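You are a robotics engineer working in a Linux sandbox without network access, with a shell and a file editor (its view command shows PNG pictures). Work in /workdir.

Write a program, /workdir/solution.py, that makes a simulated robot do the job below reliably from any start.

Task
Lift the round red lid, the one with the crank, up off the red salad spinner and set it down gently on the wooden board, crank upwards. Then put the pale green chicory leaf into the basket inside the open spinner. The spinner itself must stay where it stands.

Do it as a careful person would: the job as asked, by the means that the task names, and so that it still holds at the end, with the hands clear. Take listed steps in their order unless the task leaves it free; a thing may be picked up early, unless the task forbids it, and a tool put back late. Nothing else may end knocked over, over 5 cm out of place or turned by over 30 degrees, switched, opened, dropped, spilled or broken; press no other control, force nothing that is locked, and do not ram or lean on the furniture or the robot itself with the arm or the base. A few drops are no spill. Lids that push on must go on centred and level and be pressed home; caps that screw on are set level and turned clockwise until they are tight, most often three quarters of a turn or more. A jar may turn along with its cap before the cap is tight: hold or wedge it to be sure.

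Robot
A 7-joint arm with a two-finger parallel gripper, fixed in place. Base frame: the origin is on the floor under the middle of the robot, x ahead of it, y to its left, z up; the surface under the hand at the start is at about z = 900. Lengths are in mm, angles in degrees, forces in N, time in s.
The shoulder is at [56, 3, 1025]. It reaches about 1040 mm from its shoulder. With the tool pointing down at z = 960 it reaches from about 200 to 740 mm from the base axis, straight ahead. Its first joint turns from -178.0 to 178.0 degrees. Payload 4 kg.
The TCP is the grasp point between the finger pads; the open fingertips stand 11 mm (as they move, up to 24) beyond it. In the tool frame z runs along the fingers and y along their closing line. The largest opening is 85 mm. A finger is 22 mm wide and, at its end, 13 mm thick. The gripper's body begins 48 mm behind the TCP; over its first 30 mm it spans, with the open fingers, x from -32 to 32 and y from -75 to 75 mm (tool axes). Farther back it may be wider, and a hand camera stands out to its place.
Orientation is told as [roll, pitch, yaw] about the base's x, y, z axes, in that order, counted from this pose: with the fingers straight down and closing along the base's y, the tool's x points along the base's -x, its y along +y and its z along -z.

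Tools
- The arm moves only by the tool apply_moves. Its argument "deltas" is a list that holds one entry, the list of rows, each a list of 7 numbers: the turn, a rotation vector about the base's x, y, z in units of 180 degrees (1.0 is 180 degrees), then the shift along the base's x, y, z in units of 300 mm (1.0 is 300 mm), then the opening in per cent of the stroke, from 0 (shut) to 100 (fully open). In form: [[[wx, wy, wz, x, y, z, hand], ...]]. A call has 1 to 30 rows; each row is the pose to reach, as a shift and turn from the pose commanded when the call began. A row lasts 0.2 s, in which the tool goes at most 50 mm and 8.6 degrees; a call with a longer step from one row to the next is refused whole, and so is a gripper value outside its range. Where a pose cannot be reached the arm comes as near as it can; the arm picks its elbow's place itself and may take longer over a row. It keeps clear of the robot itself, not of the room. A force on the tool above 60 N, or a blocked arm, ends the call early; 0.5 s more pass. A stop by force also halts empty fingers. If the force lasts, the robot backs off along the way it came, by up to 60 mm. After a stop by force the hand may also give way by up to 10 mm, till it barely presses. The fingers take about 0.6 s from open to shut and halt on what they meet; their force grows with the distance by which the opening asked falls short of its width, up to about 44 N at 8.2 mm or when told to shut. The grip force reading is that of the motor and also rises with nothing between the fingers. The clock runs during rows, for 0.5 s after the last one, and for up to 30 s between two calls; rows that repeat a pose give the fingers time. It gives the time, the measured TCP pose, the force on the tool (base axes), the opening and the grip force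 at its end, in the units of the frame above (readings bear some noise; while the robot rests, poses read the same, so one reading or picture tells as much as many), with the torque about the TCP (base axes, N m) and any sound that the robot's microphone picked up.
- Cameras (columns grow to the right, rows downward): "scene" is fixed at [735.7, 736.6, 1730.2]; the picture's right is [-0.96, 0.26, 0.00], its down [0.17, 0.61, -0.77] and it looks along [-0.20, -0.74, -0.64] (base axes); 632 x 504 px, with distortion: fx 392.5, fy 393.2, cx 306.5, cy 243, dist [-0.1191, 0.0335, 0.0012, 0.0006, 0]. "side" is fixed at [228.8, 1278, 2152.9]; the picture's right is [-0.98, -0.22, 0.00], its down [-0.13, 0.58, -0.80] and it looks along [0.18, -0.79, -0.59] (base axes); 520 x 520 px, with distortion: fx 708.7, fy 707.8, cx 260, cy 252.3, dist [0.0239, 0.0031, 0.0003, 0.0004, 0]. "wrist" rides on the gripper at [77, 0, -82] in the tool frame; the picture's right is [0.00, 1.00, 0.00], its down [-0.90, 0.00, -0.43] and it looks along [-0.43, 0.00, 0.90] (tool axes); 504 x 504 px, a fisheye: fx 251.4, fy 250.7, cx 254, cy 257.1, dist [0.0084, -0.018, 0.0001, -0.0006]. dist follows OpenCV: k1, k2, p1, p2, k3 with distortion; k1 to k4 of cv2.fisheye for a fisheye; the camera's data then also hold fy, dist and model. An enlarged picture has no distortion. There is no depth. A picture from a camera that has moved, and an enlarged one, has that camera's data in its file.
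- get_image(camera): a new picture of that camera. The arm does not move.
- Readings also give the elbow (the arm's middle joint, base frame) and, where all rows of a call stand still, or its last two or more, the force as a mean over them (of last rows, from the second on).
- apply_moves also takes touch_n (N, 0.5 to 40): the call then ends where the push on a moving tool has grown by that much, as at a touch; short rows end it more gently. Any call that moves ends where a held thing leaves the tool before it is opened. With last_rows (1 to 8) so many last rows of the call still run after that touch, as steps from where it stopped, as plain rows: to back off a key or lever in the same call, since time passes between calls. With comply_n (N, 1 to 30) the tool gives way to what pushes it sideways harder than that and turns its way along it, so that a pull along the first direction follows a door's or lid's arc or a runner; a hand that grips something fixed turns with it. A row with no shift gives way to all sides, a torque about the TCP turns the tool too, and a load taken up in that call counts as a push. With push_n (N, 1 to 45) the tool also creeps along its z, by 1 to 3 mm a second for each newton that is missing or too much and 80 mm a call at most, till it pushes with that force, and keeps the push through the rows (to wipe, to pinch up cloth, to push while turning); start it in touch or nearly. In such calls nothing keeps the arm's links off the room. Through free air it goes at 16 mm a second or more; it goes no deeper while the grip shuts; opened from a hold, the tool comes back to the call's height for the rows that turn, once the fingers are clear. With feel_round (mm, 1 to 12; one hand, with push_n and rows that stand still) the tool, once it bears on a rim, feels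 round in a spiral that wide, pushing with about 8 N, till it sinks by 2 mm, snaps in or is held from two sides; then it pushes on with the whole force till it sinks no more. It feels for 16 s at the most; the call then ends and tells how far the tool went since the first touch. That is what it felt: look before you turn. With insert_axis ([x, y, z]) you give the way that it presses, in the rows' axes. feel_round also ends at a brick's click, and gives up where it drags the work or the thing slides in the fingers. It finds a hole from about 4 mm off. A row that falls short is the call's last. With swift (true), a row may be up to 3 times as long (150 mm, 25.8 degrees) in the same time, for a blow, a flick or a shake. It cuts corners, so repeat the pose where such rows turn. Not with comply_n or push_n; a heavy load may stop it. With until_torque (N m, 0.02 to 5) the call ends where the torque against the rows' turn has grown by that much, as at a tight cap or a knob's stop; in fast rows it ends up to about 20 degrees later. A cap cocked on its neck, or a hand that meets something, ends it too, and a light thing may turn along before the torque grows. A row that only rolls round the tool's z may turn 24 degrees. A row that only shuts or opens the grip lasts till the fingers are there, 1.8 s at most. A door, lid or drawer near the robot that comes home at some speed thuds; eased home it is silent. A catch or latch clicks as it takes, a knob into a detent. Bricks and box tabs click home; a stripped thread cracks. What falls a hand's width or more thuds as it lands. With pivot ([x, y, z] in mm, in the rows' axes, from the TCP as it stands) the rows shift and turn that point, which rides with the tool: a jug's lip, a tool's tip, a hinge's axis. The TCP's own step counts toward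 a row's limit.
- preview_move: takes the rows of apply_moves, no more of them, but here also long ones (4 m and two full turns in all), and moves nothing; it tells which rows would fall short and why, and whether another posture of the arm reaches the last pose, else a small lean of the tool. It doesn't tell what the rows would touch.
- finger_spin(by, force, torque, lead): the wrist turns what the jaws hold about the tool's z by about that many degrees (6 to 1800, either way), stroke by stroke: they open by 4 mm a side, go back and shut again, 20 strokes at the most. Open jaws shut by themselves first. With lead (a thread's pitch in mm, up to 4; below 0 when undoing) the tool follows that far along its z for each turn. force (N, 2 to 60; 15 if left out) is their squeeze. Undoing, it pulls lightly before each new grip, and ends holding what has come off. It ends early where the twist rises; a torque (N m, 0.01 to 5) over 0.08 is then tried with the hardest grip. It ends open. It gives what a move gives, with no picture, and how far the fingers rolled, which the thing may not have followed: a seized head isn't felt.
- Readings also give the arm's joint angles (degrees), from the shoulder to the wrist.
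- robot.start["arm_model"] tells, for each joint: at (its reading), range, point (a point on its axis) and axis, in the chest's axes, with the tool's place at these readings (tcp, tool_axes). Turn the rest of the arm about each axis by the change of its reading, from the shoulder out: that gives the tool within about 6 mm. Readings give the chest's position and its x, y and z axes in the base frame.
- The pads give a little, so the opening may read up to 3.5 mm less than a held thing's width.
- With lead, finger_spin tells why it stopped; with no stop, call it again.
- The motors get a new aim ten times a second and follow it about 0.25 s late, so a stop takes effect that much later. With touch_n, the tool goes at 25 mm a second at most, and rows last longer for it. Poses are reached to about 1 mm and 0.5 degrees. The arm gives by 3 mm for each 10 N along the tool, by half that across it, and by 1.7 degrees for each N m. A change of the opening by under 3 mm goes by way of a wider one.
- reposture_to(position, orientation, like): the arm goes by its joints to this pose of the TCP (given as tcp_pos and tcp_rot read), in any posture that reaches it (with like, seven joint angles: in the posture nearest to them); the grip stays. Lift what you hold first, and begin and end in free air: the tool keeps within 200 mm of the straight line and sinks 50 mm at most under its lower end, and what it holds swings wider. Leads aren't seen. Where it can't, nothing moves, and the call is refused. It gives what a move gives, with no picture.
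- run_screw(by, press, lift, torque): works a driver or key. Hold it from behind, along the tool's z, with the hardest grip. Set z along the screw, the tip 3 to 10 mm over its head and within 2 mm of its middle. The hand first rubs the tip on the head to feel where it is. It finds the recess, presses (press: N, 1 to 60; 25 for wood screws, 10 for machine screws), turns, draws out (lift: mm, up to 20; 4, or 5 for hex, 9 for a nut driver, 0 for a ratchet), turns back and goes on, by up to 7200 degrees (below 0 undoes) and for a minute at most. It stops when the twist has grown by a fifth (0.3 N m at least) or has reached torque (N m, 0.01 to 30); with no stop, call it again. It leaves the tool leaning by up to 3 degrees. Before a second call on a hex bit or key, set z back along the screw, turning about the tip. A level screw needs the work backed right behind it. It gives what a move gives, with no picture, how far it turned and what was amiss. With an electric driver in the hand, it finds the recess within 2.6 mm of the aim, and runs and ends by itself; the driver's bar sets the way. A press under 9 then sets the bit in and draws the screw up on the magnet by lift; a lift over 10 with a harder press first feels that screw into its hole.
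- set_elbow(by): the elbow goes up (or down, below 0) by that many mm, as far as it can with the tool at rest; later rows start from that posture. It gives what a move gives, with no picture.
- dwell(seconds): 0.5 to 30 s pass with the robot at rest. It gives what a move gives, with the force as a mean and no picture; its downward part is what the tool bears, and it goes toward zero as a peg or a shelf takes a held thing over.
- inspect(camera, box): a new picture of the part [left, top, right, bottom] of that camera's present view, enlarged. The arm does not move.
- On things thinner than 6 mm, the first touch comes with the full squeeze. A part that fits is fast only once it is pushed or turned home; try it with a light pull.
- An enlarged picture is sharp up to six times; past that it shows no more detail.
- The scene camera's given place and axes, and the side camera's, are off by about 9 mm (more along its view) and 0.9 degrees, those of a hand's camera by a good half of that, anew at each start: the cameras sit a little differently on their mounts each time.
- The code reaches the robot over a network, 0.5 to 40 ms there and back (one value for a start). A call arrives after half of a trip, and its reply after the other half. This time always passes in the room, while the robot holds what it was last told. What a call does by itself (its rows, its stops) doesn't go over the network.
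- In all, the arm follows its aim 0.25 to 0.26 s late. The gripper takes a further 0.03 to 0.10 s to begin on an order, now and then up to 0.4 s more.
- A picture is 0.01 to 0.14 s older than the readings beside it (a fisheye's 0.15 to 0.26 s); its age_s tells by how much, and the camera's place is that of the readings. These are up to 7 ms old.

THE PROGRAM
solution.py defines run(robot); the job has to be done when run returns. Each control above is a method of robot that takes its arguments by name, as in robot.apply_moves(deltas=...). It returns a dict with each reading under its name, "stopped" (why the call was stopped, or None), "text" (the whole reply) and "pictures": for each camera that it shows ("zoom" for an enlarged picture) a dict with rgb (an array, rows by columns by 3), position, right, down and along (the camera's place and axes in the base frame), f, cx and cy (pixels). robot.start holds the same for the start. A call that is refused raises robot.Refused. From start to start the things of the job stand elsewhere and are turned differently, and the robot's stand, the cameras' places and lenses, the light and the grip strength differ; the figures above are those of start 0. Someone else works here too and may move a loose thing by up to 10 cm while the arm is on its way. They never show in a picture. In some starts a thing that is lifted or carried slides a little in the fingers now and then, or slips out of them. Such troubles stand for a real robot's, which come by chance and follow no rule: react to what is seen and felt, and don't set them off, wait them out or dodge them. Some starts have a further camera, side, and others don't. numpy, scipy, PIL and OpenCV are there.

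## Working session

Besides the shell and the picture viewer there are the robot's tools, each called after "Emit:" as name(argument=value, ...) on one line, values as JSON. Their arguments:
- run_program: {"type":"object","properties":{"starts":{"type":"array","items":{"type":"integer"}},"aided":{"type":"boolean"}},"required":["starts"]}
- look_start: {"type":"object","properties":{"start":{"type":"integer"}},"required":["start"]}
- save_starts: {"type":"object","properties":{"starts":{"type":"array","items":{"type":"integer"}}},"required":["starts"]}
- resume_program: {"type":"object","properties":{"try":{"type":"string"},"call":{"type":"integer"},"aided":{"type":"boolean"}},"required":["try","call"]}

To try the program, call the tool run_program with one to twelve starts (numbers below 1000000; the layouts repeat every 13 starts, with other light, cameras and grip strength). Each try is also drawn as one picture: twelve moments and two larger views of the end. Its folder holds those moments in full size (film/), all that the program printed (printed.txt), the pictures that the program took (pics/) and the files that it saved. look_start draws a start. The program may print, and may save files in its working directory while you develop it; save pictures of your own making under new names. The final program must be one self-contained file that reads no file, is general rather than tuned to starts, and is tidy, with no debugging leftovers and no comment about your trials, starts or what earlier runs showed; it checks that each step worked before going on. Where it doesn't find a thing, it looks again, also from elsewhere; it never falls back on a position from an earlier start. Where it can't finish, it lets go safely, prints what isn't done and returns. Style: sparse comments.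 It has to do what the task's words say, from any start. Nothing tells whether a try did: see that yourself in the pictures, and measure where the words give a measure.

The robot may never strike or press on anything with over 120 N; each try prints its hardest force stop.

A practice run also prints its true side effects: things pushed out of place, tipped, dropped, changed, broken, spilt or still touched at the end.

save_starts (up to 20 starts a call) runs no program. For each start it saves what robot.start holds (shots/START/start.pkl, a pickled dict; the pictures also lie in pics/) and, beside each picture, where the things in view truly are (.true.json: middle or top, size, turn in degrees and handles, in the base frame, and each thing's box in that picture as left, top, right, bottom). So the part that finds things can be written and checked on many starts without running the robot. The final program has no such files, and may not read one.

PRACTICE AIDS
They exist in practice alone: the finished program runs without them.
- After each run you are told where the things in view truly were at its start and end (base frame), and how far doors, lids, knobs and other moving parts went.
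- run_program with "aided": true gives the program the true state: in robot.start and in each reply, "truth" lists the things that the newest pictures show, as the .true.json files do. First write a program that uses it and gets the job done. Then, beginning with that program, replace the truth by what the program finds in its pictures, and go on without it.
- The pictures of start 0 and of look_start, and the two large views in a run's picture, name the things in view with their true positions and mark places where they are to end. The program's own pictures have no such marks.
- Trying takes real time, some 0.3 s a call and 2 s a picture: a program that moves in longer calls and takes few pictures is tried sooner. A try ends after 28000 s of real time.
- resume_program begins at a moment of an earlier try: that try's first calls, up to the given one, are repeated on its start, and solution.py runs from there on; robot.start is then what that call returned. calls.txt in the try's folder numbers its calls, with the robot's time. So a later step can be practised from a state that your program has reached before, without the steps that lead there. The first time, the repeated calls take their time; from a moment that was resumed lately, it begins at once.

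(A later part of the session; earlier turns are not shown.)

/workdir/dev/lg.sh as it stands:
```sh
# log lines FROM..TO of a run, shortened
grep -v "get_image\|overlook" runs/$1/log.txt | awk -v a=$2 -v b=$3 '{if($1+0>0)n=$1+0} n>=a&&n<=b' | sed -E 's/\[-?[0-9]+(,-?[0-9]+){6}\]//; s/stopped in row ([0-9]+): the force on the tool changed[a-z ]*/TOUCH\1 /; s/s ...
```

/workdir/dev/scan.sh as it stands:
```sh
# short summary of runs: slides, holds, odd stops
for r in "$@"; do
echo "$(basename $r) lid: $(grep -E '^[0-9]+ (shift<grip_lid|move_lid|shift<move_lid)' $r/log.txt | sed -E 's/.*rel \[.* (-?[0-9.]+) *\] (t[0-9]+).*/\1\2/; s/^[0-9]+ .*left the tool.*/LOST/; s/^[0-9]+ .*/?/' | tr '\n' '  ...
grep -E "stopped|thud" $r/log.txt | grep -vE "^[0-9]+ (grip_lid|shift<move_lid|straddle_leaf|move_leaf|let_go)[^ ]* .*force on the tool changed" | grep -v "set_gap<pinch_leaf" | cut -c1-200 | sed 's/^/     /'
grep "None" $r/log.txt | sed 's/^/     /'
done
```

```bash
cd /workdir; sh dev/scan.sh runs/033_start* | uniq; sh dev/lg.sh 033_start37 18 27; echo; head -14 runs/033_start33/log.txt | cut -c1-140; echo; sh dev/lg.sh 033_start43 70 88
```

```text
033_start32 lid: -55.3t0 -54.5t1 -54.7t0  bd3 leaf: 11.7:-3.8t92 11.7:0.6t92 
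033_start33 lid: -54.6t0 -55.4t1 -54.5t0  bd2 leaf: 11.6:-5.1t91 11.6:-11.2t90 
033_start34 lid: -55.6t0 -54.8t0 -54.9t0  bd2 leaf: 11.6:-5.t91 11.6:-9.8t90 
033_start35 lid: -54.6t0 -54.8t1 -54.6t0  bd2 leaf: 11.8:-5.7t87 11.8:-11.1t86 
033_start36 lid: -54.9t0 -55.4t0 -54.7t0  bd2 leaf: 12.3:-4.2t89 12.3:-10.t88 
033_start37 lid: -55.1t0 LOST  bd0 leaf: 
     23 move_lid<attempt 43.6 [670.9, -0.9, 1300.1] Fz 2.0 gap 0.1 23.8 [-50,15,-32,89,-76,50,96] stopped in row 11: the held thing left the tool; the command  
       > find_lid None
033_start38 lid: -54.6t0 -55.2t1 -54.7t0  bd2 leaf: 12.2:-15.5t85 12.2:-20.6t85 
033_start39 lid: -55.5t1 -55.4t0 -54.9t0  bd2 leaf: 11.6:-4.3t90 11.6:-9.6t89 
033_start40 lid: -54.9t0 -54.8t1 -54.6t0  bd2 leaf: 11.7:-9.8t93 12.0:-5.1t93 
033_start41 lid: -55.2t0 LOST -55.2t1 -59.3t8 -60.5t0  bd2 leaf: 11.9:-4.2t91 11.2:-20.5t88 
     23 move_lid<attempt 43.1 [710.1, -158.4, 1299.4] Fz 1.6 gap 0.0 17.8 [-44,20,-12,80,-78,50,92] stopped in row 7: the held thing left the tool; the commande  
033_start42 lid: -54.9t0 -55.2t1 -54.7t0  bd2 leaf: 12.0:-3.9t91 12.0:-11.9t89 
033_start43 lid: -69.4t0 -55.1t0 -57.4t7 -58.8t0  bd2 leaf: 11.6:-4.3t93 11.6:0.3t93 
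     81 approach<move_leaf 154.9 [646.4, -263.2, 1039.7] Fz 0.3 gap 11.6 16.2 [-25,55,-3,19,2,106,0] stopped in row 2: the force on the tool changed by as much a   rel [ 8.6 -3.8 -5.7] t90
18 approach<grip_lid 34.8 [731.7,-265.9,1249.2] Fz 0.03 gap 55.5 0.0 rel [8.3 1.9 -66.2] t0
19 grip_lid 37.6 [730.9,-264.6,1237.1] Fz -0.5 gap 55.5 0.0 TOUCH11 [9.1 0.6 -54.1] t0
 > find_board [636. 200.7 922. ] h45 s1.00 err [4. -0.3 0. ]
21 set_gap<grip_lid 39.1 [731.1,-264.2,1237.9] Fz 2.09 gap 33.6 33.5 rel [8.9 2.2 -54.9] t0
22 shift<grip_lid 41.0 [730.8,-264.7,1248.1] Fz -7.28 gap 33.6 33.9 rel [9.2 1.7 -55.1] t0
23 move_lid 43.6 [670.9,-0.9,1300.1] Fz 2.0 gap 0.1 23.8 LOST11 
24 let_go 44.6 [672.4,-7.8,1297.8] Fz -0.03 gap 0.1 24.4 
25 shift<leave 46.1 [664.3,-13.7,1340.9] Fz 0.2 gap 0.1 24.5 
26 rise<leave 47.2 [664.3,-13.6,1340.9] Fz 0.24 gap 0.1 24.3 
27 rise<leave 48.8 [622.2,-12.3,1341.9] Fz -0.18 gap 0.1 24.3 

1 set_gap<survey<attempt 1.2 [372.0, -36.7, 1129.3] Fz 0.11 gap 85.1 0.0 [-5,0,2,91,0,89,-173]   
2 rise<survey 2.7 [372.1, -36.2, 1190.3] Fz 0.41 gap 85.1 0.2 [-4,1,2,80,0,100,-173]   
3 rise<survey 4.6 [371.6, -37.5, 1320.2] Fz 0.46 gap 85.1 0.2 [-9,-19,0,80,-1,84,-172]   
4 let_go<attempt<run 5.7 [371.6, -37.5, 1320.2] Fz -0.14 gap 85.1 0.1 [-9,-19,0,80,-1,84,-172]   
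5 shift<leave 7.4 [366.2, -36.4, 1367.8] Fz 0.23 gap 85.1 0.0 [-4,-16,2,68,1,93,-174]   
6 rise<leave 8.6 [366.1, -36.4, 1367.9] Fz 0.01 gap 85.1 0.0 [-4,-16,2,68,1,93,-174]   
7 rise<leave 9.7 [366.1, -36.4, 1367.9] Fz -0.04 gap 85.1 0.0 [-4,-16,2,68,1,93,-174]   
8 set_gap<leave<let_go 10.8 [366.1, -36.4, 1367.9] Fz -0.21 gap 85.1 0.1 [-4,-16,2,68,1,93,-174]   
9 set_gap<survey<attempt 11.9 [366.1, -36.4, 1367.9] Fz -0.06 gap 85.1 0.2 [-4,-16,2,68,1,93,-174]   
10 rise<survey 13.1 [366.1, -36.3, 1367.9] Fz 0.02 gap 85.1 0.2 [-4,-16,2,68,1,93,-174]   
11 rise<survey 14.2 [366.1, -36.4, 1367.9] Fz 0.1 gap 85.1 0.0 [-4,-16,2,68,1,93,-174]   
12 overlook<survey<attempt 23.7 [480.0, 0.5, 1319.9] Fz 0.4 gap 85.1 0.0 [1,-6,1,72,0,79,0]   
13 overlook<survey 24.8 [480.0, 0.4, 1319.8] Fz 0.11 gap 85.1 0.1 [1,-6,1,72,0,79,0]   
14 get_image wrist

70 pinch_leaf 134.7 [403.3,33.1,922.7] Fz 0.32 gap 45.2 0.1 rel [-4.3 -9.1 -16.7] t24
71 set_gap<pinch_leaf 136.0 [403.3,33.1,922.9] Fz 0.43 gap 38.3 0.1 rel [-6.3 -8.1 -16.9] t27
72 set_gap<pinch_leaf 137.3 [403.1,33.8,923.7] Fz 2.27 gap 33.6 1.0 rel [-7.1 -6.8 -17.7] t27
73 set_gap<pinch_leaf 138.7 [403.0,33.8,925.4] Fz 6.21 gap 30.2 5.7 rel [-7. -6.8 -18.4] t31
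74 set_gap<pinch_leaf 140.3 [402.6,33.6,924.1] Fz 4.7 gap 23.4 0.3 LOST3 [-8.6 -5.6 -10.1] t53
75 set_gap<pinch_leaf 141.7 [402.5,33.6,924.3] Fz 0.73 gap 18.3 0.4 rel [-9.5 -4.6 -8.3] t64
76 set_gap<pinch_leaf 143.2 [402.2,33.5,924.6] Fz -0.05 gap 11.6 16.3 rel [-7.2 -7.5 -4.6] t93
77 grip_leaf 145.0 [402.6,32.5,938.3] Fz -0.08 gap 11.6 16.8 rel [-6.6 -7.5 -4.3] t93
78 carry_leaf 150.2 [670.0,-283.7,1238.7] Fz -0.01 gap 11.6 16.2 rel [10. -4.3 0.3] t93
 > find_open_tub [652.8 -264.6 900. ] h0 s0.50 
80 move_leaf 153.8 [648.0,-263.9,1041.9] Fz 1.08 gap 11.6 15.8 rel [9. -3.1 -5.9] t90
81 approach 154.9 [646.4,-263.2,1039.7] Fz 0.3 gap 11.6 16.2 TOUCH2 [8.6 -3.8 -5.7] t90
82 let_go 155.9 [647.5,-263.7,1040.4] Fz 0.26 gap 11.6 16.1 rel [8.5 -3.3 -6.4] t90
83 let_go 157.2 [646.7,-263.3,1036.6] Fz 1.1 gap 11.6 16.0 TOUCH3 [8.3 -3.7 -6.6] t90
84 set_gap<leave<let_go 158.5 [647.2,-263.4,1036.8] Fz 0.22 gap 31.5 0.0 
85 retreat<leave 161.9 [618.0,-248.2,1240.7] Fz 0.16 gap 31.5 0.1 
86 rise<leave 163.0 [618.0,-248.3,1240.5] Fz 0.3 gap 31.5 0.1 
87 rise<leave 164.8 [574.8,-226.4,1320.6] Fz 0.74 gap 31.5 0.0 
88 set_gap<leave<let_go 166.3 [574.9,-226.4,1320.5] Fz -0.04 gap 84.9 0.1 
```

```bash
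cd /workdir; ls dev; cat dev/mk.sh; wc -l dev/vis.py dev/job.py; cat dev/job.py
```

```text
base.py
c.py
cal.py
cal2.py
dbg.py
e1.py
e10.py
e11.py
e12.py
e13.py
e2.py
e3.py
e4.py
e5.py
e6.py
e7.py
e8.py
e9.py
elb.py
fg.py
final_a.py
job.py
job_v1.py
job_v2.py
k.py
lf.py
lg.sh
lx.py
m.py
mk.sh
mont.py
scan.sh
sim_elbow.py
tb.py
tl.py
tv.py
tv2.py
tv3.py
vis.py
vis_v1.py
cd /workdir/dev
if [ "$1" = dbg ]; then cat vis.py job.py dbg.py > ../solution.py; else cat vis.py job.py > ../solution.py; fi
python3 -m py_compile ../solution.py; rm -rf ../__pycache__
  369 dev/vis.py
  543 dev/job.py
  912 total


class Trouble(Exception):
    """A step did not work."""


def pose(heading, tilt):
    """Tool axes with the fingers leaning from straight down toward heading, the camera on top."""
    return Rotation.from_euler("ZY", [heading, -tilt], degrees=True).as_matrix() @ np.diag([1, -1, -1])


def turn_between(start, end):
    return Rotation.from_matrix(end @ start.T).as_rotvec()


def angle_between(start, end):
    return np.linalg.norm(turn_between(start, end))


def drawn_back(point, axes, z):
    """The pose reached by going back along the fingers to a height."""
    return point + axes[:, 2] * (z - point[2]) / axes[2, 2], axes


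def tip_length(gap):
    """How far the fingertips stand beyond the TCP."""
    return float(np.interp(gap, [0, 39, 50, 68, 85], [24, 22.5, 20.8, 16.7, 11]))


class Arm:
    def __init__(self, robot):
        self.robot = robot
        self.shoulder = np.add(robot.start["chest position"], [60, 0, 0])
        self.opening = 100
        self.offset = np.zeros(3)
        self.trail = []
        self.read(robot.start)
        self.goal = self.tcp, self.axes

    def read(self, reply):
        self.tcp = np.array(reply["tcp_pos"], float)
        self.axes = Rotation.from_euler("xyz", reply["tcp_rot"], degrees=True).as_matrix() @ DOWN
        self.gap = reply["finger_gap"]
        self.load = -reply["contact_force"][2]

    @property
    def holding(self):
        return self.gap > 0.85 * self.opening + 2.5

    def bearing(self, point):
        return heading_of(point - self.shoulder)

    def stretch(self, point, axes):
        """The distance from shoulder to wrist."""
        return np.linalg.norm(point - HAND_LENGTH * axes[:, 2] - self.shoulder)

    def look(self, camera="wrist"):
        shift = self.axes @ self.offset if camera == "wrist" else 0
        return View(self.robot.get_image(camera=camera)["pictures"][camera], shift)

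    def move(self, *way, step=30, touch=None):
        """Go through (point, axes) pairs and settle; True if a touch ended the move."""
        held = self.holding
        poses = [self.goal]
        for point, axes in way:
            start, start_axes = poses[-1]
            turn = turn_between(start_axes, axes)
            rows = int(max(np.linalg.norm(point - start) / step, np.linalg.norm(turn) / 0.14)) + 1
            poses += [(start + (point - start) * s, turned(turn * s) @ start_axes)
                      for s in np.arange(1, rows + 1) / rows]
        poses = poses[1:] + poses[-1:] * 2
        for first in range(0, len(poses), 30):
            part = poses[first:first + 30]
            rows = [[*turn_between(self.goal[1], axes) / np.pi, *(point - self.goal[0]) / 300, self.opening]
                    for point, axes in part]
            options = {"touch_n": touch} if touch else {}
            reply = self.robot.apply_moves(deltas=[np.array(rows).tolist()], **options)
            self.read(reply)
            self.goal = part[-1]
            stop = reply["stopped"]
            astray = np.linalg.norm(self.tcp - self.goal[0]) + 100 * angle_between(self.axes, self.goal[1])
            if not stop and astray > 12:
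                stop = "the arm could not reach a pose"
            if stop:
                self.goal = self.tcp, self.axes
            if held and not self.holding:
                raise Trouble("the thing slipped out of the fingers")
            if stop and touch and "force on the tool changed" in stop:
                return True
            if stop:
                raise Trouble(stop)
        return False

    def shift(self, by, **options):
        return self.move((self.goal[0] + by, self.goal[1]), **options)

    def approach(self, *way):
        """A slow move through space that should be free."""
        if self.move(*way, step=10, touch=5):
            raise Trouble("something is in the way")

    def retreat(self):
        """Back along the trail that led in."""
        way, self.trail = [step for step in self.trail[::-1] if step[0][2] > self.tcp[2]], []
        if way:
            self.move(*way, step=20)

    def set_gap(self, gap, shift=np.zeros(3)):
        self.opening = float(np.clip(gap / 0.85, 0, 100))
        row = [0, 0, 0, *(shift / 300).tolist(), self.opening]
        self.read(self.robot.apply_moves(deltas=[[row] * 3]))
        self.goal = self.goal[0] + shift, self.goal[1]

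    def overlook(self, bearing):
        """Look over the counter from high up, with the elbow up and the wrist untwisted."""
        point, axes = at_height(self.shoulder + 420 * toward(bearing), CRUISE), pose(bearing, 35)
        if np.allclose(point, self.goal[0]):
            return
        angles = Rotation.from_matrix(axes @ DOWN).as_euler("xyz", degrees=True)
        self.read(self.robot.reposture_to(position=point.tolist(), orientation=angles.tolist(),
                                          like=[bearing, -3, 0, 70, 0, 80, 0]))
        self.goal = self.tcp, self.axes
        self.move((point, axes))

    def raise_elbow(self):
        with suppress(self.robot.Refused):
            self.read(self.robot.set_elbow(by=250))

    def rise(self):
        """Straight up out of the clutter; the wrist cannot point straight down from high up."""
        point, axes = self.goal
        bearing = self.bearing(point)
        with suppress(Trouble):
            self.move((at_height(point, max(point[2], COUNTER + 290)), axes))
        lean = np.degrees(np.arcsin(np.clip(axes[:, 2] @ toward(bearing), -1, 1)))
        leant = turned(np.radians(35 - lean) * toward(bearing - 90)) @ axes
        inward = max(apart(point, self.shoulder) - 560, 0) * toward(bearing)
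        self.move((at_height(point - inward, max(point[2], CRUISE)), leant))


class Job:
    def __init__(self, robot):
        self.robot = robot
        self.arm = Arm(robot)
        self.fixed_cameras = [name for name in robot.start["pictures"] if name != "wrist"]
        self.lid = self.board = self.tub = self.leaf = None
        self.board_from_afar = {}
        self.blocked = []
        self.pinches = 0
        self.leaf_lifted = False

    def search(self, finder, name, near=None):
        """Look from one place after another till the finder sees its thing."""
        bearings = [0, -30, 30, -60, 60]
        if near is not None:
            bearings.insert(0, self.arm.bearing(near))
        for bearing in bearings:
            self.arm.overlook(bearing)
            found = finder(self.arm.look())
            if found:
                return found
        raise Trouble(f"the {name} is not to be seen")

    def survey(self):
        arm = self.arm
        arm.set_gap(85)
        arm.rise()
        arm.overlook(0)
        arm.offset = camera_offset(arm.look(), arm.tcp, arm.axes)
        self.lid = self.search(find_lid, "lid")
        self.tub = at_height(self.lid.centre, COUNTER)
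        self.board = self.search(find_board, "board")
        self.board_from_afar = {name: find_board(arm.look(name), self.board) for name in self.fixed_cameras}
        self.leaf = self.leaf_below(arm.look())

    def follow_board(self):
        """Track the board with the fixed cameras while the lid hides it; True if it has moved."""
        for name, before in self.board_from_afar.items():
            now = before and find_board(self.arm.look(name), before)
            if not now:
                continue
            moved = apart(now.centre, before.centre) > 25
            if moved:
                self.board = Sighting(self.board.centre + now.centre - before.centre, now.heading)
                self.board_from_afar = {name: now}
            return moved
        return False

    def lid_place(self):
        """Near the board's middle, a little toward its free front edge and away from the leaf."""
        along, across = toward(self.board.heading), toward(self.board.heading + 90)
        place = self.board.centre + 14 * across * np.sign(across @ -self.board.centre)
        if self.leaf:
            place = place + 10 * along * np.sign(along @ (place - self.leaf.centre))
        return place + LID_DEPTH * UP

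    def hub_pose(self, centre, heading, axis=UP):
        """The grip on the crank's hub, with the fingers' lower corners on the disc."""
        lean = leaning(axis)
        offset = HUB_GRIP[0] * toward(heading) + HUB_GRIP[1] * UP
        return centre + lean @ offset, lean @ pose(heading, HUB_TILT)

    def easy_heading(self, centre, wanted, play):
        """The heading nearest to the wanted one at which the hub is well within reach."""
        for change in sorted(range(-play, play + 1, 5), key=abs):
            if 300 < self.arm.stretch(*self.hub_pose(centre, wanted + change)) < 700:
                return wanted + change
        raise Trouble("the lid or its place is out of reach")

    def view_lid(self):
        """Look at the lid from close by, again if it is not where it was expected."""
        arm = self.arm
        for _ in range(4):
            expected = self.lid.centre
            bearing = arm.bearing(expected)
            arm.move((expected - 130 * toward(bearing) + 150 * UP, pose(bearing, 50)))
            lid = find_lid(arm.look())
            self.lid = lid or self.search(find_lid, "lid", expected)
            if lid and apart(lid.centre, expected) < 40:
                return
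        raise Trouble("the lid cannot be made out")

    def grip_lid(self):
        arm = self.arm
        self.view_lid()
        lid = self.lid
        inward = np.clip(wrap(arm.bearing(lid.centre) - lid.heading), -7, 7)
        heading = self.easy_heading(lid.centre, lid.heading + inward, 25)
        for _ in range(3):
            point, axes = self.hub_pose(lid.centre, heading, lid.axis)
            arm.move((point - 60 * toward(heading) + 65 * UP, axes))
            arm.raise_elbow()
            expected, lid = lid, find_lid(arm.look())
            if not lid:
                raise Trouble("the lid cannot be made out")
            if apart(lid.centre, expected.centre) < 15:
                break
        self.lid = lid
        point, axes = self.hub_pose(lid.centre, heading, lid.axis)
        arm.set_gap(55)
        arm.approach((point + 35 * UP, axes), (point + 12 * UP, axes))
        if not arm.move((point - 15 * UP, axes), step=1.5, touch=2):
            raise Trouble("the lid is not where it was seen")
        self.follow_board()
        arm.set_gap(0)
        if abs(arm.gap - HUB) > 5:
            raise Trouble("the fingers missed the lid's hub")
        if apart(lid.centre, self.tub) < 60 and lid.centre[2] > COUNTER + TUB_HEIGHT:
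            self.tub = at_height(lid.centre, COUNTER)
        arm.shift(12 * UP, step=4)
        if not 4 < arm.load < 13:
            raise Trouble("the lid did not come up freely")
        return heading

    def bear_down(self):
        """Lower a touching thing till its support carries it."""
        for _ in range(20):
            if self.arm.load < 1:
                return
            self.arm.shift(-1.2 * UP)
        raise Trouble("the lid does not come to rest")

    def hover_pose(self, side):
        """The lid a little above its place, with the wrist bent to the given side."""
        place = self.lid_place()
        heading = self.easy_heading(place, self.arm.bearing(place) + 30 * side, 40)
        return self.hub_pose(place + 40 * UP, heading)

    def move_lid(self):
        arm = self.arm
        heading = self.grip_lid()
        # Straightening the wrist on the way would make the elbow swing out.
        side = np.copysign(1, wrap(heading - arm.bearing(arm.tcp)))
        point, axes = self.hover_pose(side)
        high = max(arm.tcp[2] + 30, point[2])
        if apart(arm.tcp, point) > 150:
            high = max(high, COUNTER + DISC_ON_TUB + 78)
        top = at_height(arm.goal[0], high), pose(heading, HUB_TILT)
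        lifted = arm.goal[0] + 20 * UP, arm.goal[1]
        arm.move(lifted, top, top, (at_height(point, high), axes), (point, axes), step=48)
        if self.follow_board():
            arm.move(self.hover_pose(side))
        self.lid.centre = self.lid_place()
        if not arm.shift(-70 * UP, step=4, touch=5):
            raise Trouble("the board is not where it was seen")
        self.bear_down()
        self.leave()
        if not self.lid_on_board():
            raise Trouble("the lid does not rest on the board")

    def lid_on_board(self):
        self.lid = self.search(find_lid, "lid", self.lid.centre)
        self.follow_board()
        off = self.lid.centre - self.lid_place()
        return np.hypot(*off[:2]) < 50 and abs(off[2]) < 15 and self.lid.axis[2] > np.cos(np.radians(7))

    def leave(self):
        """Open a little, draw back, and only then open fully."""
        arm = self.arm
        if arm.holding:
            arm.set_gap(arm.gap + 20)
        if arm.trail:
            arm.retreat()
        else:
            arm.shift(40 * UP - 10 * arm.axes[:, 2], step=15)
        arm.rise()
        arm.set_gap(85)

    def leaf_below(self, view):
        ahead = self.arm.shoulder + 480 * toward(self.arm.bearing(self.arm.tcp))
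        return find_leaf(view, ahead, 350, COUNTER + np.array([0, 25, 60, 110, 160]))

    def clearance(self, point, axes):
        """The room between the hand and the spinner or the lid."""
        balls = point + HAND[:, :3] @ axes.T
        crank = self.lid.centre + 100 * toward(self.lid.heading)
        bodies = [(self.tub, [*TUB, (0, 270)]), (self.lid.centre, [*LID, (0, 25)]),
                  (crank, [(15, 0), (15, 90)])]
        gaps = []
        for origin, profile in bodies:
            flat = np.c_[np.hypot(*(balls - origin)[:, :2].T), balls[:, 2] - origin[2]]
            section = np.float32([*profile, (-9, profile[-1][1]), (-9, profile[0][1])])
            gaps += [-cv2.pointPolygonTest(section, tuple(p), True) - r for p, r in zip(flat, HAND[:, 3])]
        return min(gaps)

    def leaf_pose(self, heading, tilt, gap=LEAF_WIDTH):
        """The fingertips on the leaf's support, on either side of its widest part."""
        axes = pose(heading, tilt)
        station = self.leaf.centre - 7 * toward(self.leaf.heading) - LEAF_EDGE * UP
        corner = tip_length(gap) * axes[:, 2] - 11 * np.sign(tilt) * axes[:, 0]
        return station - corner - 7 * np.sign(tilt) * toward(heading), axes

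    def leaf_lean(self):
        """The most upright heading and tilt along the leaf that has room and has not met anything."""
        arm = self.arm
        options = []
        for heading in (self.leaf.heading, self.leaf.heading + 180):
            for tilt in range(-30, 50, 10):
                point, axes = self.leaf_pose(heading, tilt)
                twist = abs(wrap(heading - arm.bearing(point)))
                stations = [point - back * axes[:, 2] for back in (0, 40, 80, 130, 180, 240)]
                if twist > 165 or not all(290 < arm.stretch(p, axes) < 730 for p in stations):
                    continue
                room = min(self.clearance(p, axes) for p in stations)
                met = sum(apart(place, self.leaf.centre) < 30 and angle_between(tried, axes) < 0.3
                          for place, tried in self.blocked)
                options.append((abs(tilt) + 4 * max(0, 15 - room) + 60 * met + twist / 100, heading, tilt))
        if not options:
            raise Trouble("the leaf is out of reach")
        return min(options)[1:]

    def roll(self, start, *stops):
        """Waypoints through (point, heading, tilt) stops that keep the wrist from winding up."""
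        stops = [np.r_[point, wrap(heading - self.arm.bearing(point)), tilt]
                 for point, heading, tilt in (start, *stops)]
        states = [a + s * (b - a) for a, b in zip(stops, stops[1:]) for s in (0.5, 1)]
        return [(state[:3], pose(self.arm.bearing(state[:3]) + state[3], state[4])) for state in states]

    def view_leaf(self, span):
        """Find the leaf again from where the hand is."""
        levels = np.unique(np.maximum(self.leaf.centre[2] - LEAF_EDGE + np.arange(-44, 45, 11), COUNTER))
        before, leaf = self.leaf, find_leaf(self.arm.look(), self.leaf.centre, span, levels)
        if not leaf:
            raise Trouble("the leaf is not where it was seen")
        self.leaf = leaf
        return apart(leaf.centre, before.centre)

    def along_leaf(self, heading):
        return heading + wrap(2 * (self.leaf.heading - heading)) / 2

    def reach_for_leaf(self):
        """Come in along the fingers, looking on the way, till the hand hovers near the leaf."""
        arm = self.arm
        self.leaf = self.search(self.leaf_below, "leaf", self.leaf and self.leaf.centre)
        heading, tilt = self.leaf_lean()
        high = drawn_back(*self.leaf_pose(heading, tilt), COUNTER + 300)[0]
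        arm.move(*self.roll((arm.tcp, arm.bearing(arm.tcp), 35), (high, heading, tilt)))
        for back in (170, 80, 80, 80, 80):
            heading = self.along_leaf(heading)
            point, axes = self.leaf_pose(heading, tilt)
            arm.trail = [drawn_back(point, axes, COUNTER + 300)]
            self.enter(drawn_back(point, axes, arm.goal[0][2]), (point - back * axes[:, 2], axes))
            if self.view_leaf(130) < 8 and back < 100:
                break
        return self.along_leaf(heading), tilt

    def enter(self, *way):
        try:
            self.arm.approach(*way)
        except Trouble:
            self.blocked.append((self.leaf.centre, way[-1][1]))
            raise

    def straddle_leaf(self, heading, tilt):
        """Feel for the leaf's support with the fingers on either side, and centre them on the leaf."""
        arm = self.arm
        point, axes = self.leaf_pose(heading, tilt, 56)
        arm.set_gap(56)
        self.enter((point - 60 * axes[:, 2], axes), (point - 18 * axes[:, 2], axes))
        if not arm.move((point + 30 * axes[:, 2], axes), step=1.5, touch=2):
            raise Trouble("the leaf is not where it was seen")
        support = self.leaf.centre[2] - LEAF_EDGE + arm.tcp[2] - point[2]
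        leaf = find_leaf(arm.look(), arm.tcp + 20 * axes[:, 2], 30, [support])
        if not leaf or apart(leaf.centre, self.leaf.centre) > 25:
            raise Trouble("the leaf is not between the fingers")
        self.leaf = leaf
        return self.along_leaf(heading)

    def pinch_leaf(self, heading, tilt, side):
        """Nudged onto its side, the leaf rolls up on edge as the fingers close, deep between the pads."""
        arm = self.arm
        point, axes = self.leaf_pose(heading, tilt, 56)
        point = point + 2 * UP
        nudge = point + 13 * side * axes[:, 1]
        arm.move((arm.goal[0] + 2 * UP, arm.goal[1]), (point, axes), (nudge, axes), step=3)
        arm.move((point + side * axes[:, 1], axes), step=4)
        arm.set_gap(45)
        point = self.leaf_pose(heading, tilt)[0] + side * axes[:, 1] - 0.5 * UP
        for _ in range(3):
            arm.move((point, axes), step=2)
            if arm.tcp[2] < point[2] + 0.5:
                break
            point = point - 0.3 * UP
        for gap in (38, 33, 28, 23, 18, 5):
            arm.set_gap(gap, -(tip_length(gap) - tip_length(min(arm.gap, LEAF_WIDTH))) * axes[:, 2])

    def grip_leaf(self):
        arm = self.arm
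        heading, tilt = self.reach_for_leaf()
        heading = self.straddle_leaf(heading, tilt)
        self.pinches += 1
        self.pinch_leaf(heading, tilt, (-1) ** self.pinches)
        arm.move((arm.tcp - 12 * arm.axes[:, 2], arm.goal[1]), step=4)
        # A leaf that will not roll on edge, as when it lies upside down, is taken with any hold.
        on_edge = -1.2 < arm.gap - LEAF_THICKNESS < 3.5
        if not (on_edge or self.pinches > 2 and arm.holding and arm.gap < LEAF_WIDTH + 3):
            raise Trouble("the fingers have no good hold on the leaf")
        return heading, tilt

    def way_into_basket(self):
        """Poses down the tub's axis, as upright as the arm's reach allows."""
        bearing = self.arm.bearing(self.tub)
        way = []
        for back, height in ((40, 340), (10, 230), (5, 140), (5, 70), (5, 35)):
            point = self.tub - back * toward(bearing) + height * UP
            tilts = np.arange(max(0.15 * (height - 200), 0), 60)
            tilt = next((t for t in tilts if self.arm.stretch(point, pose(bearing, t)) < 729), None)
            if tilt is None:
                raise Trouble("the basket is out of reach")
            way.append((point, bearing, tilt))
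        return way

    def follow_tub(self):
        tub = find_open_tub(self.arm.look(), self.tub)
        if tub and apart(tub.centre, self.tub) > 12:
            self.tub = tub.centre

    def board_corner(self, near):
        """A point just inside the board's nearest corner."""
        corner = self.board.centre
        for turn, side in ((0, BOARD[0]), (90, BOARD[1])):
            way = toward(self.board.heading + turn)
            corner = corner + way * np.copysign(side / 2 - 18, way @ (near - corner))
        return corner

    def carry_leaf(self, heading, tilt):
        """Out along the fingers, up, and across to above the basket."""
        arm = self.arm
        point, axes = arm.goal
        over = self.way_into_basket()[0]
        out = point - (240 if tilt else 110) * axes[:, 2]
        twist = wrap(heading - arm.bearing(point))
        high = at_height(out, COUNTER + 310)
        stops = [(high, heading - 0.45 * twist, tilt / 2)]
        # The board's corner is known to be free of other things, should the leaf slip.
        via = at_height(self.board_corner(self.tub), over[0][2])
        if apart(out, self.tub) > apart(via, self.tub) + 35:
            stops.append((via, arm.bearing(via) + 0.3 * twist, 15))
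        arm.trail = [(out, axes)]
        self.leaf_lifted = True
        arm.move((out, axes), *self.roll((out, heading, tilt), *stops, over), step=48)

    def move_leaf(self):
        arm = self.arm
        if self.leaf_lifted and self.leaf_in_basket():
            return
        self.carry_leaf(*self.grip_leaf())
        self.follow_tub()
        way = arm.trail = [(point, pose(bearing, tilt)) for point, bearing, tilt in self.way_into_basket()]
        arm.move(*way[:3])
        arm.approach(way[3])
        with suppress(Trouble):
            arm.move(way[4], step=2.5, touch=2)
        arm.set_gap(56)
        arm.retreat()
        if not self.leaf_in_basket():
            raise Trouble("the leaf is not to be seen in the basket")

    def leaf_in_basket(self):
        arm = self.arm
        point, bearing, tilt = self.way_into_basket()[0]
        if apart(arm.tcp, point) > 20:
            arm.overlook(bearing)
        arm.set_gap(85)
        for aside in (0, 50, -50):
            arm.move((point + aside * toward(bearing + 90), pose(bearing, tilt)))
            if leaf_down_in(arm.look(), self.tub):
                return True
        return False

    def let_go(self):
        """Put down whatever is still held, open the hand and leave."""
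        arm = self.arm
        arm.read(self.robot.dwell(seconds=0.5))
        if arm.holding:
            with suppress(Trouble):
                arm.move((at_height(arm.goal[0], COUNTER), arm.goal[1]), step=4, touch=6)
        self.leave()

    def attempt(self, step):
        for again in range(9):
            try:
                if again:
                    self.let_go()
                return step()
            except (Trouble, self.robot.Refused) as trouble:
                print(f"{step.__name__}: {trouble}")
        self.let_go()
        raise Trouble(f"{step.__name__} failed")


def run(robot):
    job = Job(robot)
    undone = ["the lid is not on the board", "the leaf is not in the basket"]
    try:
        job.attempt(job.survey)
        for step in (job.move_lid, job.move_leaf):
            job.attempt(step)
            undone.pop(0)
        job.arm.overlook(0)
    except (Trouble, robot.Refused) as trouble:
        print(trouble)
    print("Not done: " + "; ".join(undone) if undone else "Done.")
```

```bash
cd /workdir; cat dev/vis.py
```

```text
"""Set the salad spinner's lid down on the board, then lay the chicory leaf in the basket."""
from contextlib import suppress
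from dataclasses import dataclass

import cv2
import numpy as np
from scipy.optimize import least_squares
from scipy.spatial.transform import Rotation

UP = np.array([0.0, 0.0, 1.0])
DOWN = np.diag([-1.0, 1.0, -1.0])
COUNTER = 900.0
CRUISE = COUNTER + 420
HAND_LENGTH = 310

# Shapes in mm. Round things are (radius, height) pairs; the lid's origin is the top of its disc.
LID = [(160, -81), (161, -59), (159, -44), (50, -9)]
DISC = [(51, -10), (51, -3), (49, 0)]
TUB = [(104, 0), (152, 257)]
LID_DEPTH = 82
DISC_ON_TUB = 322
TUB_HEIGHT = 262
BASKET_FLOOR = 26
BOARD = (360, 250, 22)
LEAF = [(-60, 14), (-35, 18.8), (-12, 20.2), (10, 19), (30, 15.2), (45, 10.8), (55, 5), (60, 1.5)]
LEAF_EDGE = 12
LEAF_WIDTH = 39
LEAF_THICKNESS = 12
HUB = 33
HUB_GRIP = (-9, 15)
HUB_TILT = 77
# The hand, its camera and the wrist as balls: x, y, z in the tool frame and radius.
HAND = np.array([(0, 38, 5, 14), (0, -38, 5, 14), (0, 48, -45, 27), (0, -48, -45, 27), (77, 0, -88, 36),
                 (0, 0, -100, 50), (0, 0, -150, 55), (0, 0, -200, 58), (0, 0, -250, 62), (0, 0, -300, 65)])


def unit(v):
    return v / np.linalg.norm(v, axis=-1, keepdims=True)


def wrap(angle):
    return (angle + 180) % 360 - 180


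def toward(heading):
    return np.array([np.cos(np.radians(heading)), np.sin(np.radians(heading)), 0.0])


def heading_of(v):
    return float(np.degrees(np.arctan2(v[1], v[0])))


def at_height(p, z):
    return np.array([p[0], p[1], z], float)


def apart(a, b):
    return float(np.hypot(a[0] - b[0], a[1] - b[1]))


def turned(rotation_vector):
    return Rotation.from_rotvec(rotation_vector).as_matrix()


def leaning(axis):
    """The least rotation that takes straight up to this axis."""
    return Rotation.align_vectors([axis], [UP])[0].as_matrix()


@dataclass
class Sighting:
    centre: np.ndarray
    heading: float = 0.0
    axis: np.ndarray = None
    score: float = 0.0


class View:
    """A picture with its camera's geometry and white-balanced colours."""

    def __init__(self, pic, shift=0.0):
        self.rgb = np.asarray(pic["rgb"], np.float32)
        self.place = np.asarray(pic["position"], float) + shift
        self.axes = np.array([pic["right"], pic["down"], pic["along"]], float)
        self.focal = np.array([pic["f"], pic.get("fy", pic["f"])])
        self.middle = np.array([pic["cx"], pic["cy"]])
        self.fisheye = pic.get("model") == "fisheye"
        self.dist = np.asarray(pic.get("dist", np.zeros(5)), float)
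        high, low = self.rgb.max(2), self.rgb.min(2)
        greys = self.rgb[(high > 60) & (high < 245) & (high - low < 0.4 * high)]
        cast = np.ones(3, np.float32)
        if len(greys) > 500:
            cast = np.median(greys / greys.mean(1, keepdims=True), axis=0)
        hsv = cv2.cvtColor(self.rgb / cast / 255, cv2.COLOR_RGB2HSV)
        self.hue, self.sat, self.value = cv2.split(hsv)
        self.clipped = self.rgb[..., 0] > 246
        self.red = (np.abs(wrap(self.hue + 4)) < 15) & (self.sat > 0.5) & (self.value > 0.12)
        leafy = (self.hue > 50) & (self.hue < 95) & (self.value > 0.12)
        self.green = leafy * np.clip((self.sat - 0.08) / 0.4, 0, 1)

    def fisheye_gain(self, angle):
        return 1 + sum(k * angle ** (2 * i + 2) for i, k in enumerate(self.dist))

    def rays(self, pixels):
        xy = (np.asarray(pixels, float).reshape(-1, 2) - self.middle) / self.focal
        if not self.fisheye:
            xy = cv2.undistortPoints(xy[:, None], np.eye(3), self.dist)[:, 0]
            return unit(np.c_[xy, np.ones(len(xy))]) @ self.axes
        radius = np.hypot(*xy.T) + 1e-9
        angle = radius
        for _ in range(6):
            angle = radius / self.fisheye_gain(angle)
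        return np.c_[xy * (np.sin(angle) / radius)[:, None], np.cos(angle)] @ self.axes

    def pixels(self, points):
        c = (np.asarray(points, float).reshape(-1, 3) - self.place) @ self.axes.T
        if self.fisheye:
            off = np.hypot(c[:, 0], c[:, 1]) + 1e-9
            angle = np.arctan2(off, c[:, 2])
            xy = c[:, :2] * (angle * self.fisheye_gain(angle) / off)[:, None]
        else:
            k1, k2, p1, p2, k3 = self.dist
            xy = c[:, :2] / np.maximum(c[:, 2:], 1)
            r2 = (xy ** 2).sum(1, keepdims=True)
            xy = xy * (1 + k1 * r2 + k2 * r2 ** 2 + k3 * r2 ** 3 + 2 * xy @ [[p2], [p1]]) + r2 * [p2, p1]
        return xy * self.focal + self.middle

    def on_level(self, pixels, z):
        d = self.rays(pixels)
        return self.place + d * ((z - self.place[2]) / np.minimum(d[:, 2], -0.02))[:, None]

    def sample(self, image, points):
        uv = self.pixels(points).astype(np.float32).reshape(*points.shape[:-1], 2)
        return cv2.remap(image.astype(np.float32), uv[..., 0], uv[..., 1], cv2.INTER_LINEAR)


def grown(mask, by):
    return cv2.dilate(mask.astype(np.uint8), np.ones((2 * by + 1,) * 2, np.uint8)) > 0


def cleaned(mask):
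    return cv2.morphologyEx(mask.astype(np.uint8), cv2.MORPH_OPEN, np.ones((3, 3), np.uint8)) > 0


def blobs(mask, least, most=8):
    """The largest connected parts of a mask."""
    _, labels, stats, _ = cv2.connectedComponentsWithStats(mask.astype(np.uint8))
    area = stats[1:, cv2.CC_STAT_AREA]
    return [labels == i + 1 for i in np.argsort(-area)[:most] if area[i] >= least]


def pixels_of(mask):
    return np.argwhere(mask)[:, ::-1]


def outline(mask, keep=None, most=300):
    contours, _ = cv2.findContours(mask.astype(np.uint8), cv2.RETR_EXTERNAL, cv2.CHAIN_APPROX_NONE)
    points = np.vstack(contours)[:, 0]
    if keep is not None:
        points = points[keep[points[:, 1], points[:, 0]]]
    return np.ascontiguousarray(points[:: len(points) // most + 1])


def lathe(profile):
    turn = np.linspace(0, 2 * np.pi, 48, endpoint=False)
    return np.vstack([np.c_[r * np.cos(turn), r * np.sin(turn), np.full(48, z)] for r, z in profile])


class Edge:
    """Outline pixels, to be compared with the silhouette of a convex body."""

    def __init__(self, view, pixels):
        rays = view.rays(pixels)
        self.view = view
        self.frame = leaning(unit(rays.mean(0)))
        self.seen = self.flatten(rays)

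    def flatten(self, rays):
        c = rays @ self.frame
        return self.view.focal[0] * c[:, :2] / np.maximum(c[:, 2:], 0.05)

    def silhouette(self, body):
        flat = self.flatten(unit(body - self.view.place))
        return flat[cv2.convexHull(flat.astype(np.float32), returnPoints=False)[:, 0]]

    def misfit(self, body):
        """How far each pixel lies outside the silhouette."""
        hull = self.silhouette(body)
        side = np.roll(hull, -1, 0) - hull
        out = np.c_[side[:, 1], -side[:, 0]] / (np.hypot(*side.T)[:, None] + 1e-9)
        return (self.seen @ out.T - (hull * out).sum(1)).max(1)

    def coverage(self, body, slack=2.5):
        """The share of the silhouette's round along which pixels lie on it."""
        close = self.seen[np.abs(self.misfit(body)) < slack] - self.silhouette(body).mean(0)
        return len(set(np.degrees(np.arctan2(*close.T)) // 10)) / 36


def fitted(misfit, start):
    for scale in (8, 1.2):
        start = least_squares(misfit, start, loss="cauchy", f_scale=scale, max_nfev=25).x
    return start


def find_lid(view):
    """The lid's pose from its white disc and red outline; the heading is the crank's."""
    red = cleaned(view.red)
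    white = cleaned((view.sat < 0.3) & (view.value > 0.33))
    lid_shape, disc_shape = lathe(LID), lathe(DISC)
    best = None
    for part in blobs(red, 2000, 2):
        within = np.zeros(red.shape, np.uint8)
        cv2.fillConvexPoly(within, cv2.convexHull(outline(part)), 1)
        for disc in blobs(white & (within > 0), 120, 4):
            ring = outline(disc, grown(part, 2))
            rim = outline(part, ~grown(view.value < 0.12, 2) & ~grown(disc, 3))
            if min(len(ring), len(rim)) < 30:
                continue
            ring, rim = Edge(view, ring), Edge(view, rim)

            def posed(shape, x):
                return shape @ turned([x[3] / 160, x[4] / 160, 0]).T + x[:3]

            def misfit(x):
                return np.r_[ring.misfit(posed(disc_shape, x)) + 0.5,
                             rim.misfit(posed(lid_shape, x)) + 0.5]

            span = max(cv2.minAreaRect(ring.seen.astype(np.float32))[1])
            guess = view.place + view.rays(pixels_of(disc).mean(0))[0] * view.focal[0] * 98 / span
            x = fitted(misfit, np.r_[guess, 0, 0])
            covers = ring.coverage(posed(disc_shape, x)), rim.coverage(posed(lid_shape, x))
            if min(covers) > 0.3 and (best is None or sum(covers) > best.score):
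                best = Sighting(x[:3], 0.0, posed(UP, x) - x[:3], sum(covers))
    if best is None or best.score < 0.9:
        return None
    headings = np.arange(360)
    spokes = np.array([np.outer(np.arange(30, 105, 5), toward(h)) + 20 * UP for h in headings])
    black = (view.value < 0.42) & ~view.red & (view.sat < 0.5)
    dark = view.sample(black, spokes @ leaning(best.axis).T + best.centre).mean(1)
    dark = np.convolve(np.tile(dark, 3), np.hanning(25) / 12, "same")[360:720]
    best.heading = wrap(float(dark.argmax()))
    return best


def find_open_tub(view, near):
    """The middle of the open spinner's foot, found within a hand's width of near."""
    red = cleaned(view.red)
    if red.sum() < 1500:
        return None
    shape = lathe(TUB)
    edge = Edge(view, outline(red, ~grown(view.value < 0.1, 2), 500))
    best = None
    for shift in [np.zeros(3)] + [70 * toward(h) for h in range(0, 360, 90)]:
        x = fitted(lambda x: edge.misfit(shape + [*x, near[2]]) + 0.5, (near + shift)[:2])
        centre = at_height(x, near[2])
        score = edge.coverage(shape + centre, 4)
        if score > 0.45 and apart(centre, near) < 130 and (best is None or score > best.score + 0.05):
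            best = Sighting(centre, score=score)
    return best


def find_board(view, last=None):
    """The middle of the board's top and its long way; with a last sighting, a few corners will do."""
    length, width, thick = BOARD
    top = COUNTER + thick
    warm = (view.hue > 22) & ((view.hue < 48) | view.clipped & (view.hue < 78))
    parts = blobs(cleaned(warm & (view.sat > 0.19) & (view.value > 0.2)), 100, 20)
    places = [view.on_level(pixels_of(part).mean(0), top)[0] for part in parts]
    if last:
        parts = [part for part, place in zip(parts, places) if apart(place, last.centre) < 240]
    else:
        parts = [part for part, place in zip(parts, places) if apart(place, UP) < 1100][:1]
    if not parts:
        return None
    wood = np.any(parts, axis=0)
    # Its reflection in the steel is paler than the wood itself.
    wood = cleaned(wood & (view.sat > 0.6 * np.percentile(view.sat[wood], 75)))
    pixels = outline(wood, ~grown(view.red, 3)) if wood.any() else []
    if len(pixels) < 60:
        return None
    edge = Edge(view, pixels)
    corners = [(length / 2, width / 2 - 8), (length / 2 - 8, width / 2)]
    shape = np.array([(i * x, j * y, z) for x, y in corners
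                      for i in (1, -1) for j in (1, -1) for z in (0, -thick)])

    def posed(x):
        return shape @ turned(UP * x[2] / 200).T + [x[0], x[1], top]

    middle, _, angle = cv2.minAreaRect(view.on_level(pixels, top)[:, :2].astype(np.float32))
    starts = [(last.centre, last.heading)] if last else [(middle, angle), (middle, angle + 90)]
    best = None
    for centre, heading in starts:
        x = fitted(lambda x: edge.misfit(posed(x)) + 0.5, [*centre[:2], np.radians(heading) * 200])
        score = edge.coverage(posed(x), 4)
        fits = (edge.misfit(posed(x)) > 10).mean() < 0.25
        if fits and score > (0.25 if last else 0.6) and (best is None or score > best.score):
            best = Sighting(at_height(x, top), np.degrees(x[2] / 200), score=score)
    return best


def grid(half_length, half_width, step):
    """Coordinates along and across of a regular grid."""
    along, across = (np.arange(-(h // step), h // step + 1) * step for h in (half_length, half_width))
    return np.meshgrid(along, across, indexing="ij")


def leaf_pattern(step):
    """How yellow-green the leaf is: at its edges, and more so toward the tip."""
    along, across = grid(80, 32, step)
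    inside = np.interp(along, *np.transpose(LEAF), left=-9, right=-9) - np.abs(across)
    band = np.interp(along, [-55, 0, 60], [2, 6, 9])
    pattern = (inside > 0) * np.clip((band - inside) / 3 + 0.5, 0, 1) * np.interp(along, [-55, 0], [0.3, 1])
    pattern = cv2.GaussianBlur(pattern, (0, 0), 0.8)
    return unit((pattern - pattern.mean()).ravel()).reshape(pattern.shape).astype(np.float32)


def match_leaf(view, near, span, step, headings):
    """The best match of the leaf's pattern on the level of near."""
    pattern = leaf_pattern(step)
    along, across = grid(span + 80, span + 32, step)
    best = Sighting(near, score=-1)
    for heading in headings:
        points = near + along[..., None] * toward(heading) + across[..., None] * toward(heading + 90)
        seen = view.sample(view.green, points)
        mean, square = (cv2.matchTemplate(m, np.ones_like(pattern), cv2.TM_CCORR) for m in (seen, seen ** 2))
        spread = square - mean ** 2 / pattern.size + 0.05 ** 2 * pattern.size
        score = cv2.matchTemplate(seen, pattern, cv2.TM_CCORR) / np.sqrt(spread)
        i, j = np.unravel_index(score.argmax(), score.shape)
        if score[i, j] > best.score:
            centre = points[i + pattern.shape[0] // 2, j + pattern.shape[1] // 2]
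            best = Sighting(centre, wrap(heading), score=float(score[i, j]))
    return best


def find_leaf(view, near, span, levels):
    """The leaf's middle and the way its tip points; it lies on one of the levels."""
    rough = [match_leaf(view, at_height(near, z + LEAF_EDGE), span, 3, range(0, 360, 10)) for z in levels]
    best = max(rough, key=lambda leaf: leaf.score)
    best = match_leaf(view, best.centre, 8, 1, best.heading + np.arange(-8, 9))
    return best if best.score > 0.55 else None


def leaf_down_in(view, tub):
    """Whether the leaf shows through the basket's mouth, small enough to lie at its bottom."""
    mouth = np.zeros(view.green.shape, np.uint8)
    rim = view.pixels(lathe([(135, TUB_HEIGHT)]) + tub)
    cv2.fillConvexPoly(mouth, cv2.convexHull(rim.astype(np.int32)), 1)
    for part in blobs(grown(cleaned((view.green > 0.4) & (view.value > 0.25) & (mouth > 0)), 4), 150, 1):
        flat = view.on_level(outline(part), COUNTER + BASKET_FLOOR)[:, :2]
        return 40 < max(cv2.minAreaRect(flat.astype(np.float32))[1]) < 190
    return False


def camera_offset(view, tcp, axes):
    """How far the hand camera sits from its stated place, in tool axes, by the open fingertips."""
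    corners = np.array([(-11, 42.5, -22), (-11, 42.5, 10), (10, 42.5, 10), (10, 49, 10), (10, 49, 5)])
    share = np.linspace(0.15, 0.85, 8)[:, None, None]
    edge = corners[:-1] + share * np.diff(corners, axis=0)
    outward = unit(np.cross((view.place - tcp) @ axes - edge, np.diff(corners, axis=0)))
    sides = np.array([edge + 0.9 * outward, edge - 0.9 * outward]).reshape(2, -1, 3)
    sides = np.concatenate([sides, sides * [1, -1, 1]], axis=1)
    light = np.log(view.value + 0.05)
    best = np.zeros(3)
    for step in (1, 0.25):
        shifts = best + step * (np.argwhere(np.ones((31,) * 3)) - 15)
        outer, inner = (view.sample(light, (side - shifts[:, None]) @ axes.T + tcp) for side in sides)
        contrast = np.clip(outer - inner, -0.3, 0.8).mean(1)
        best = shifts[contrast.argmax()]
    return best
```

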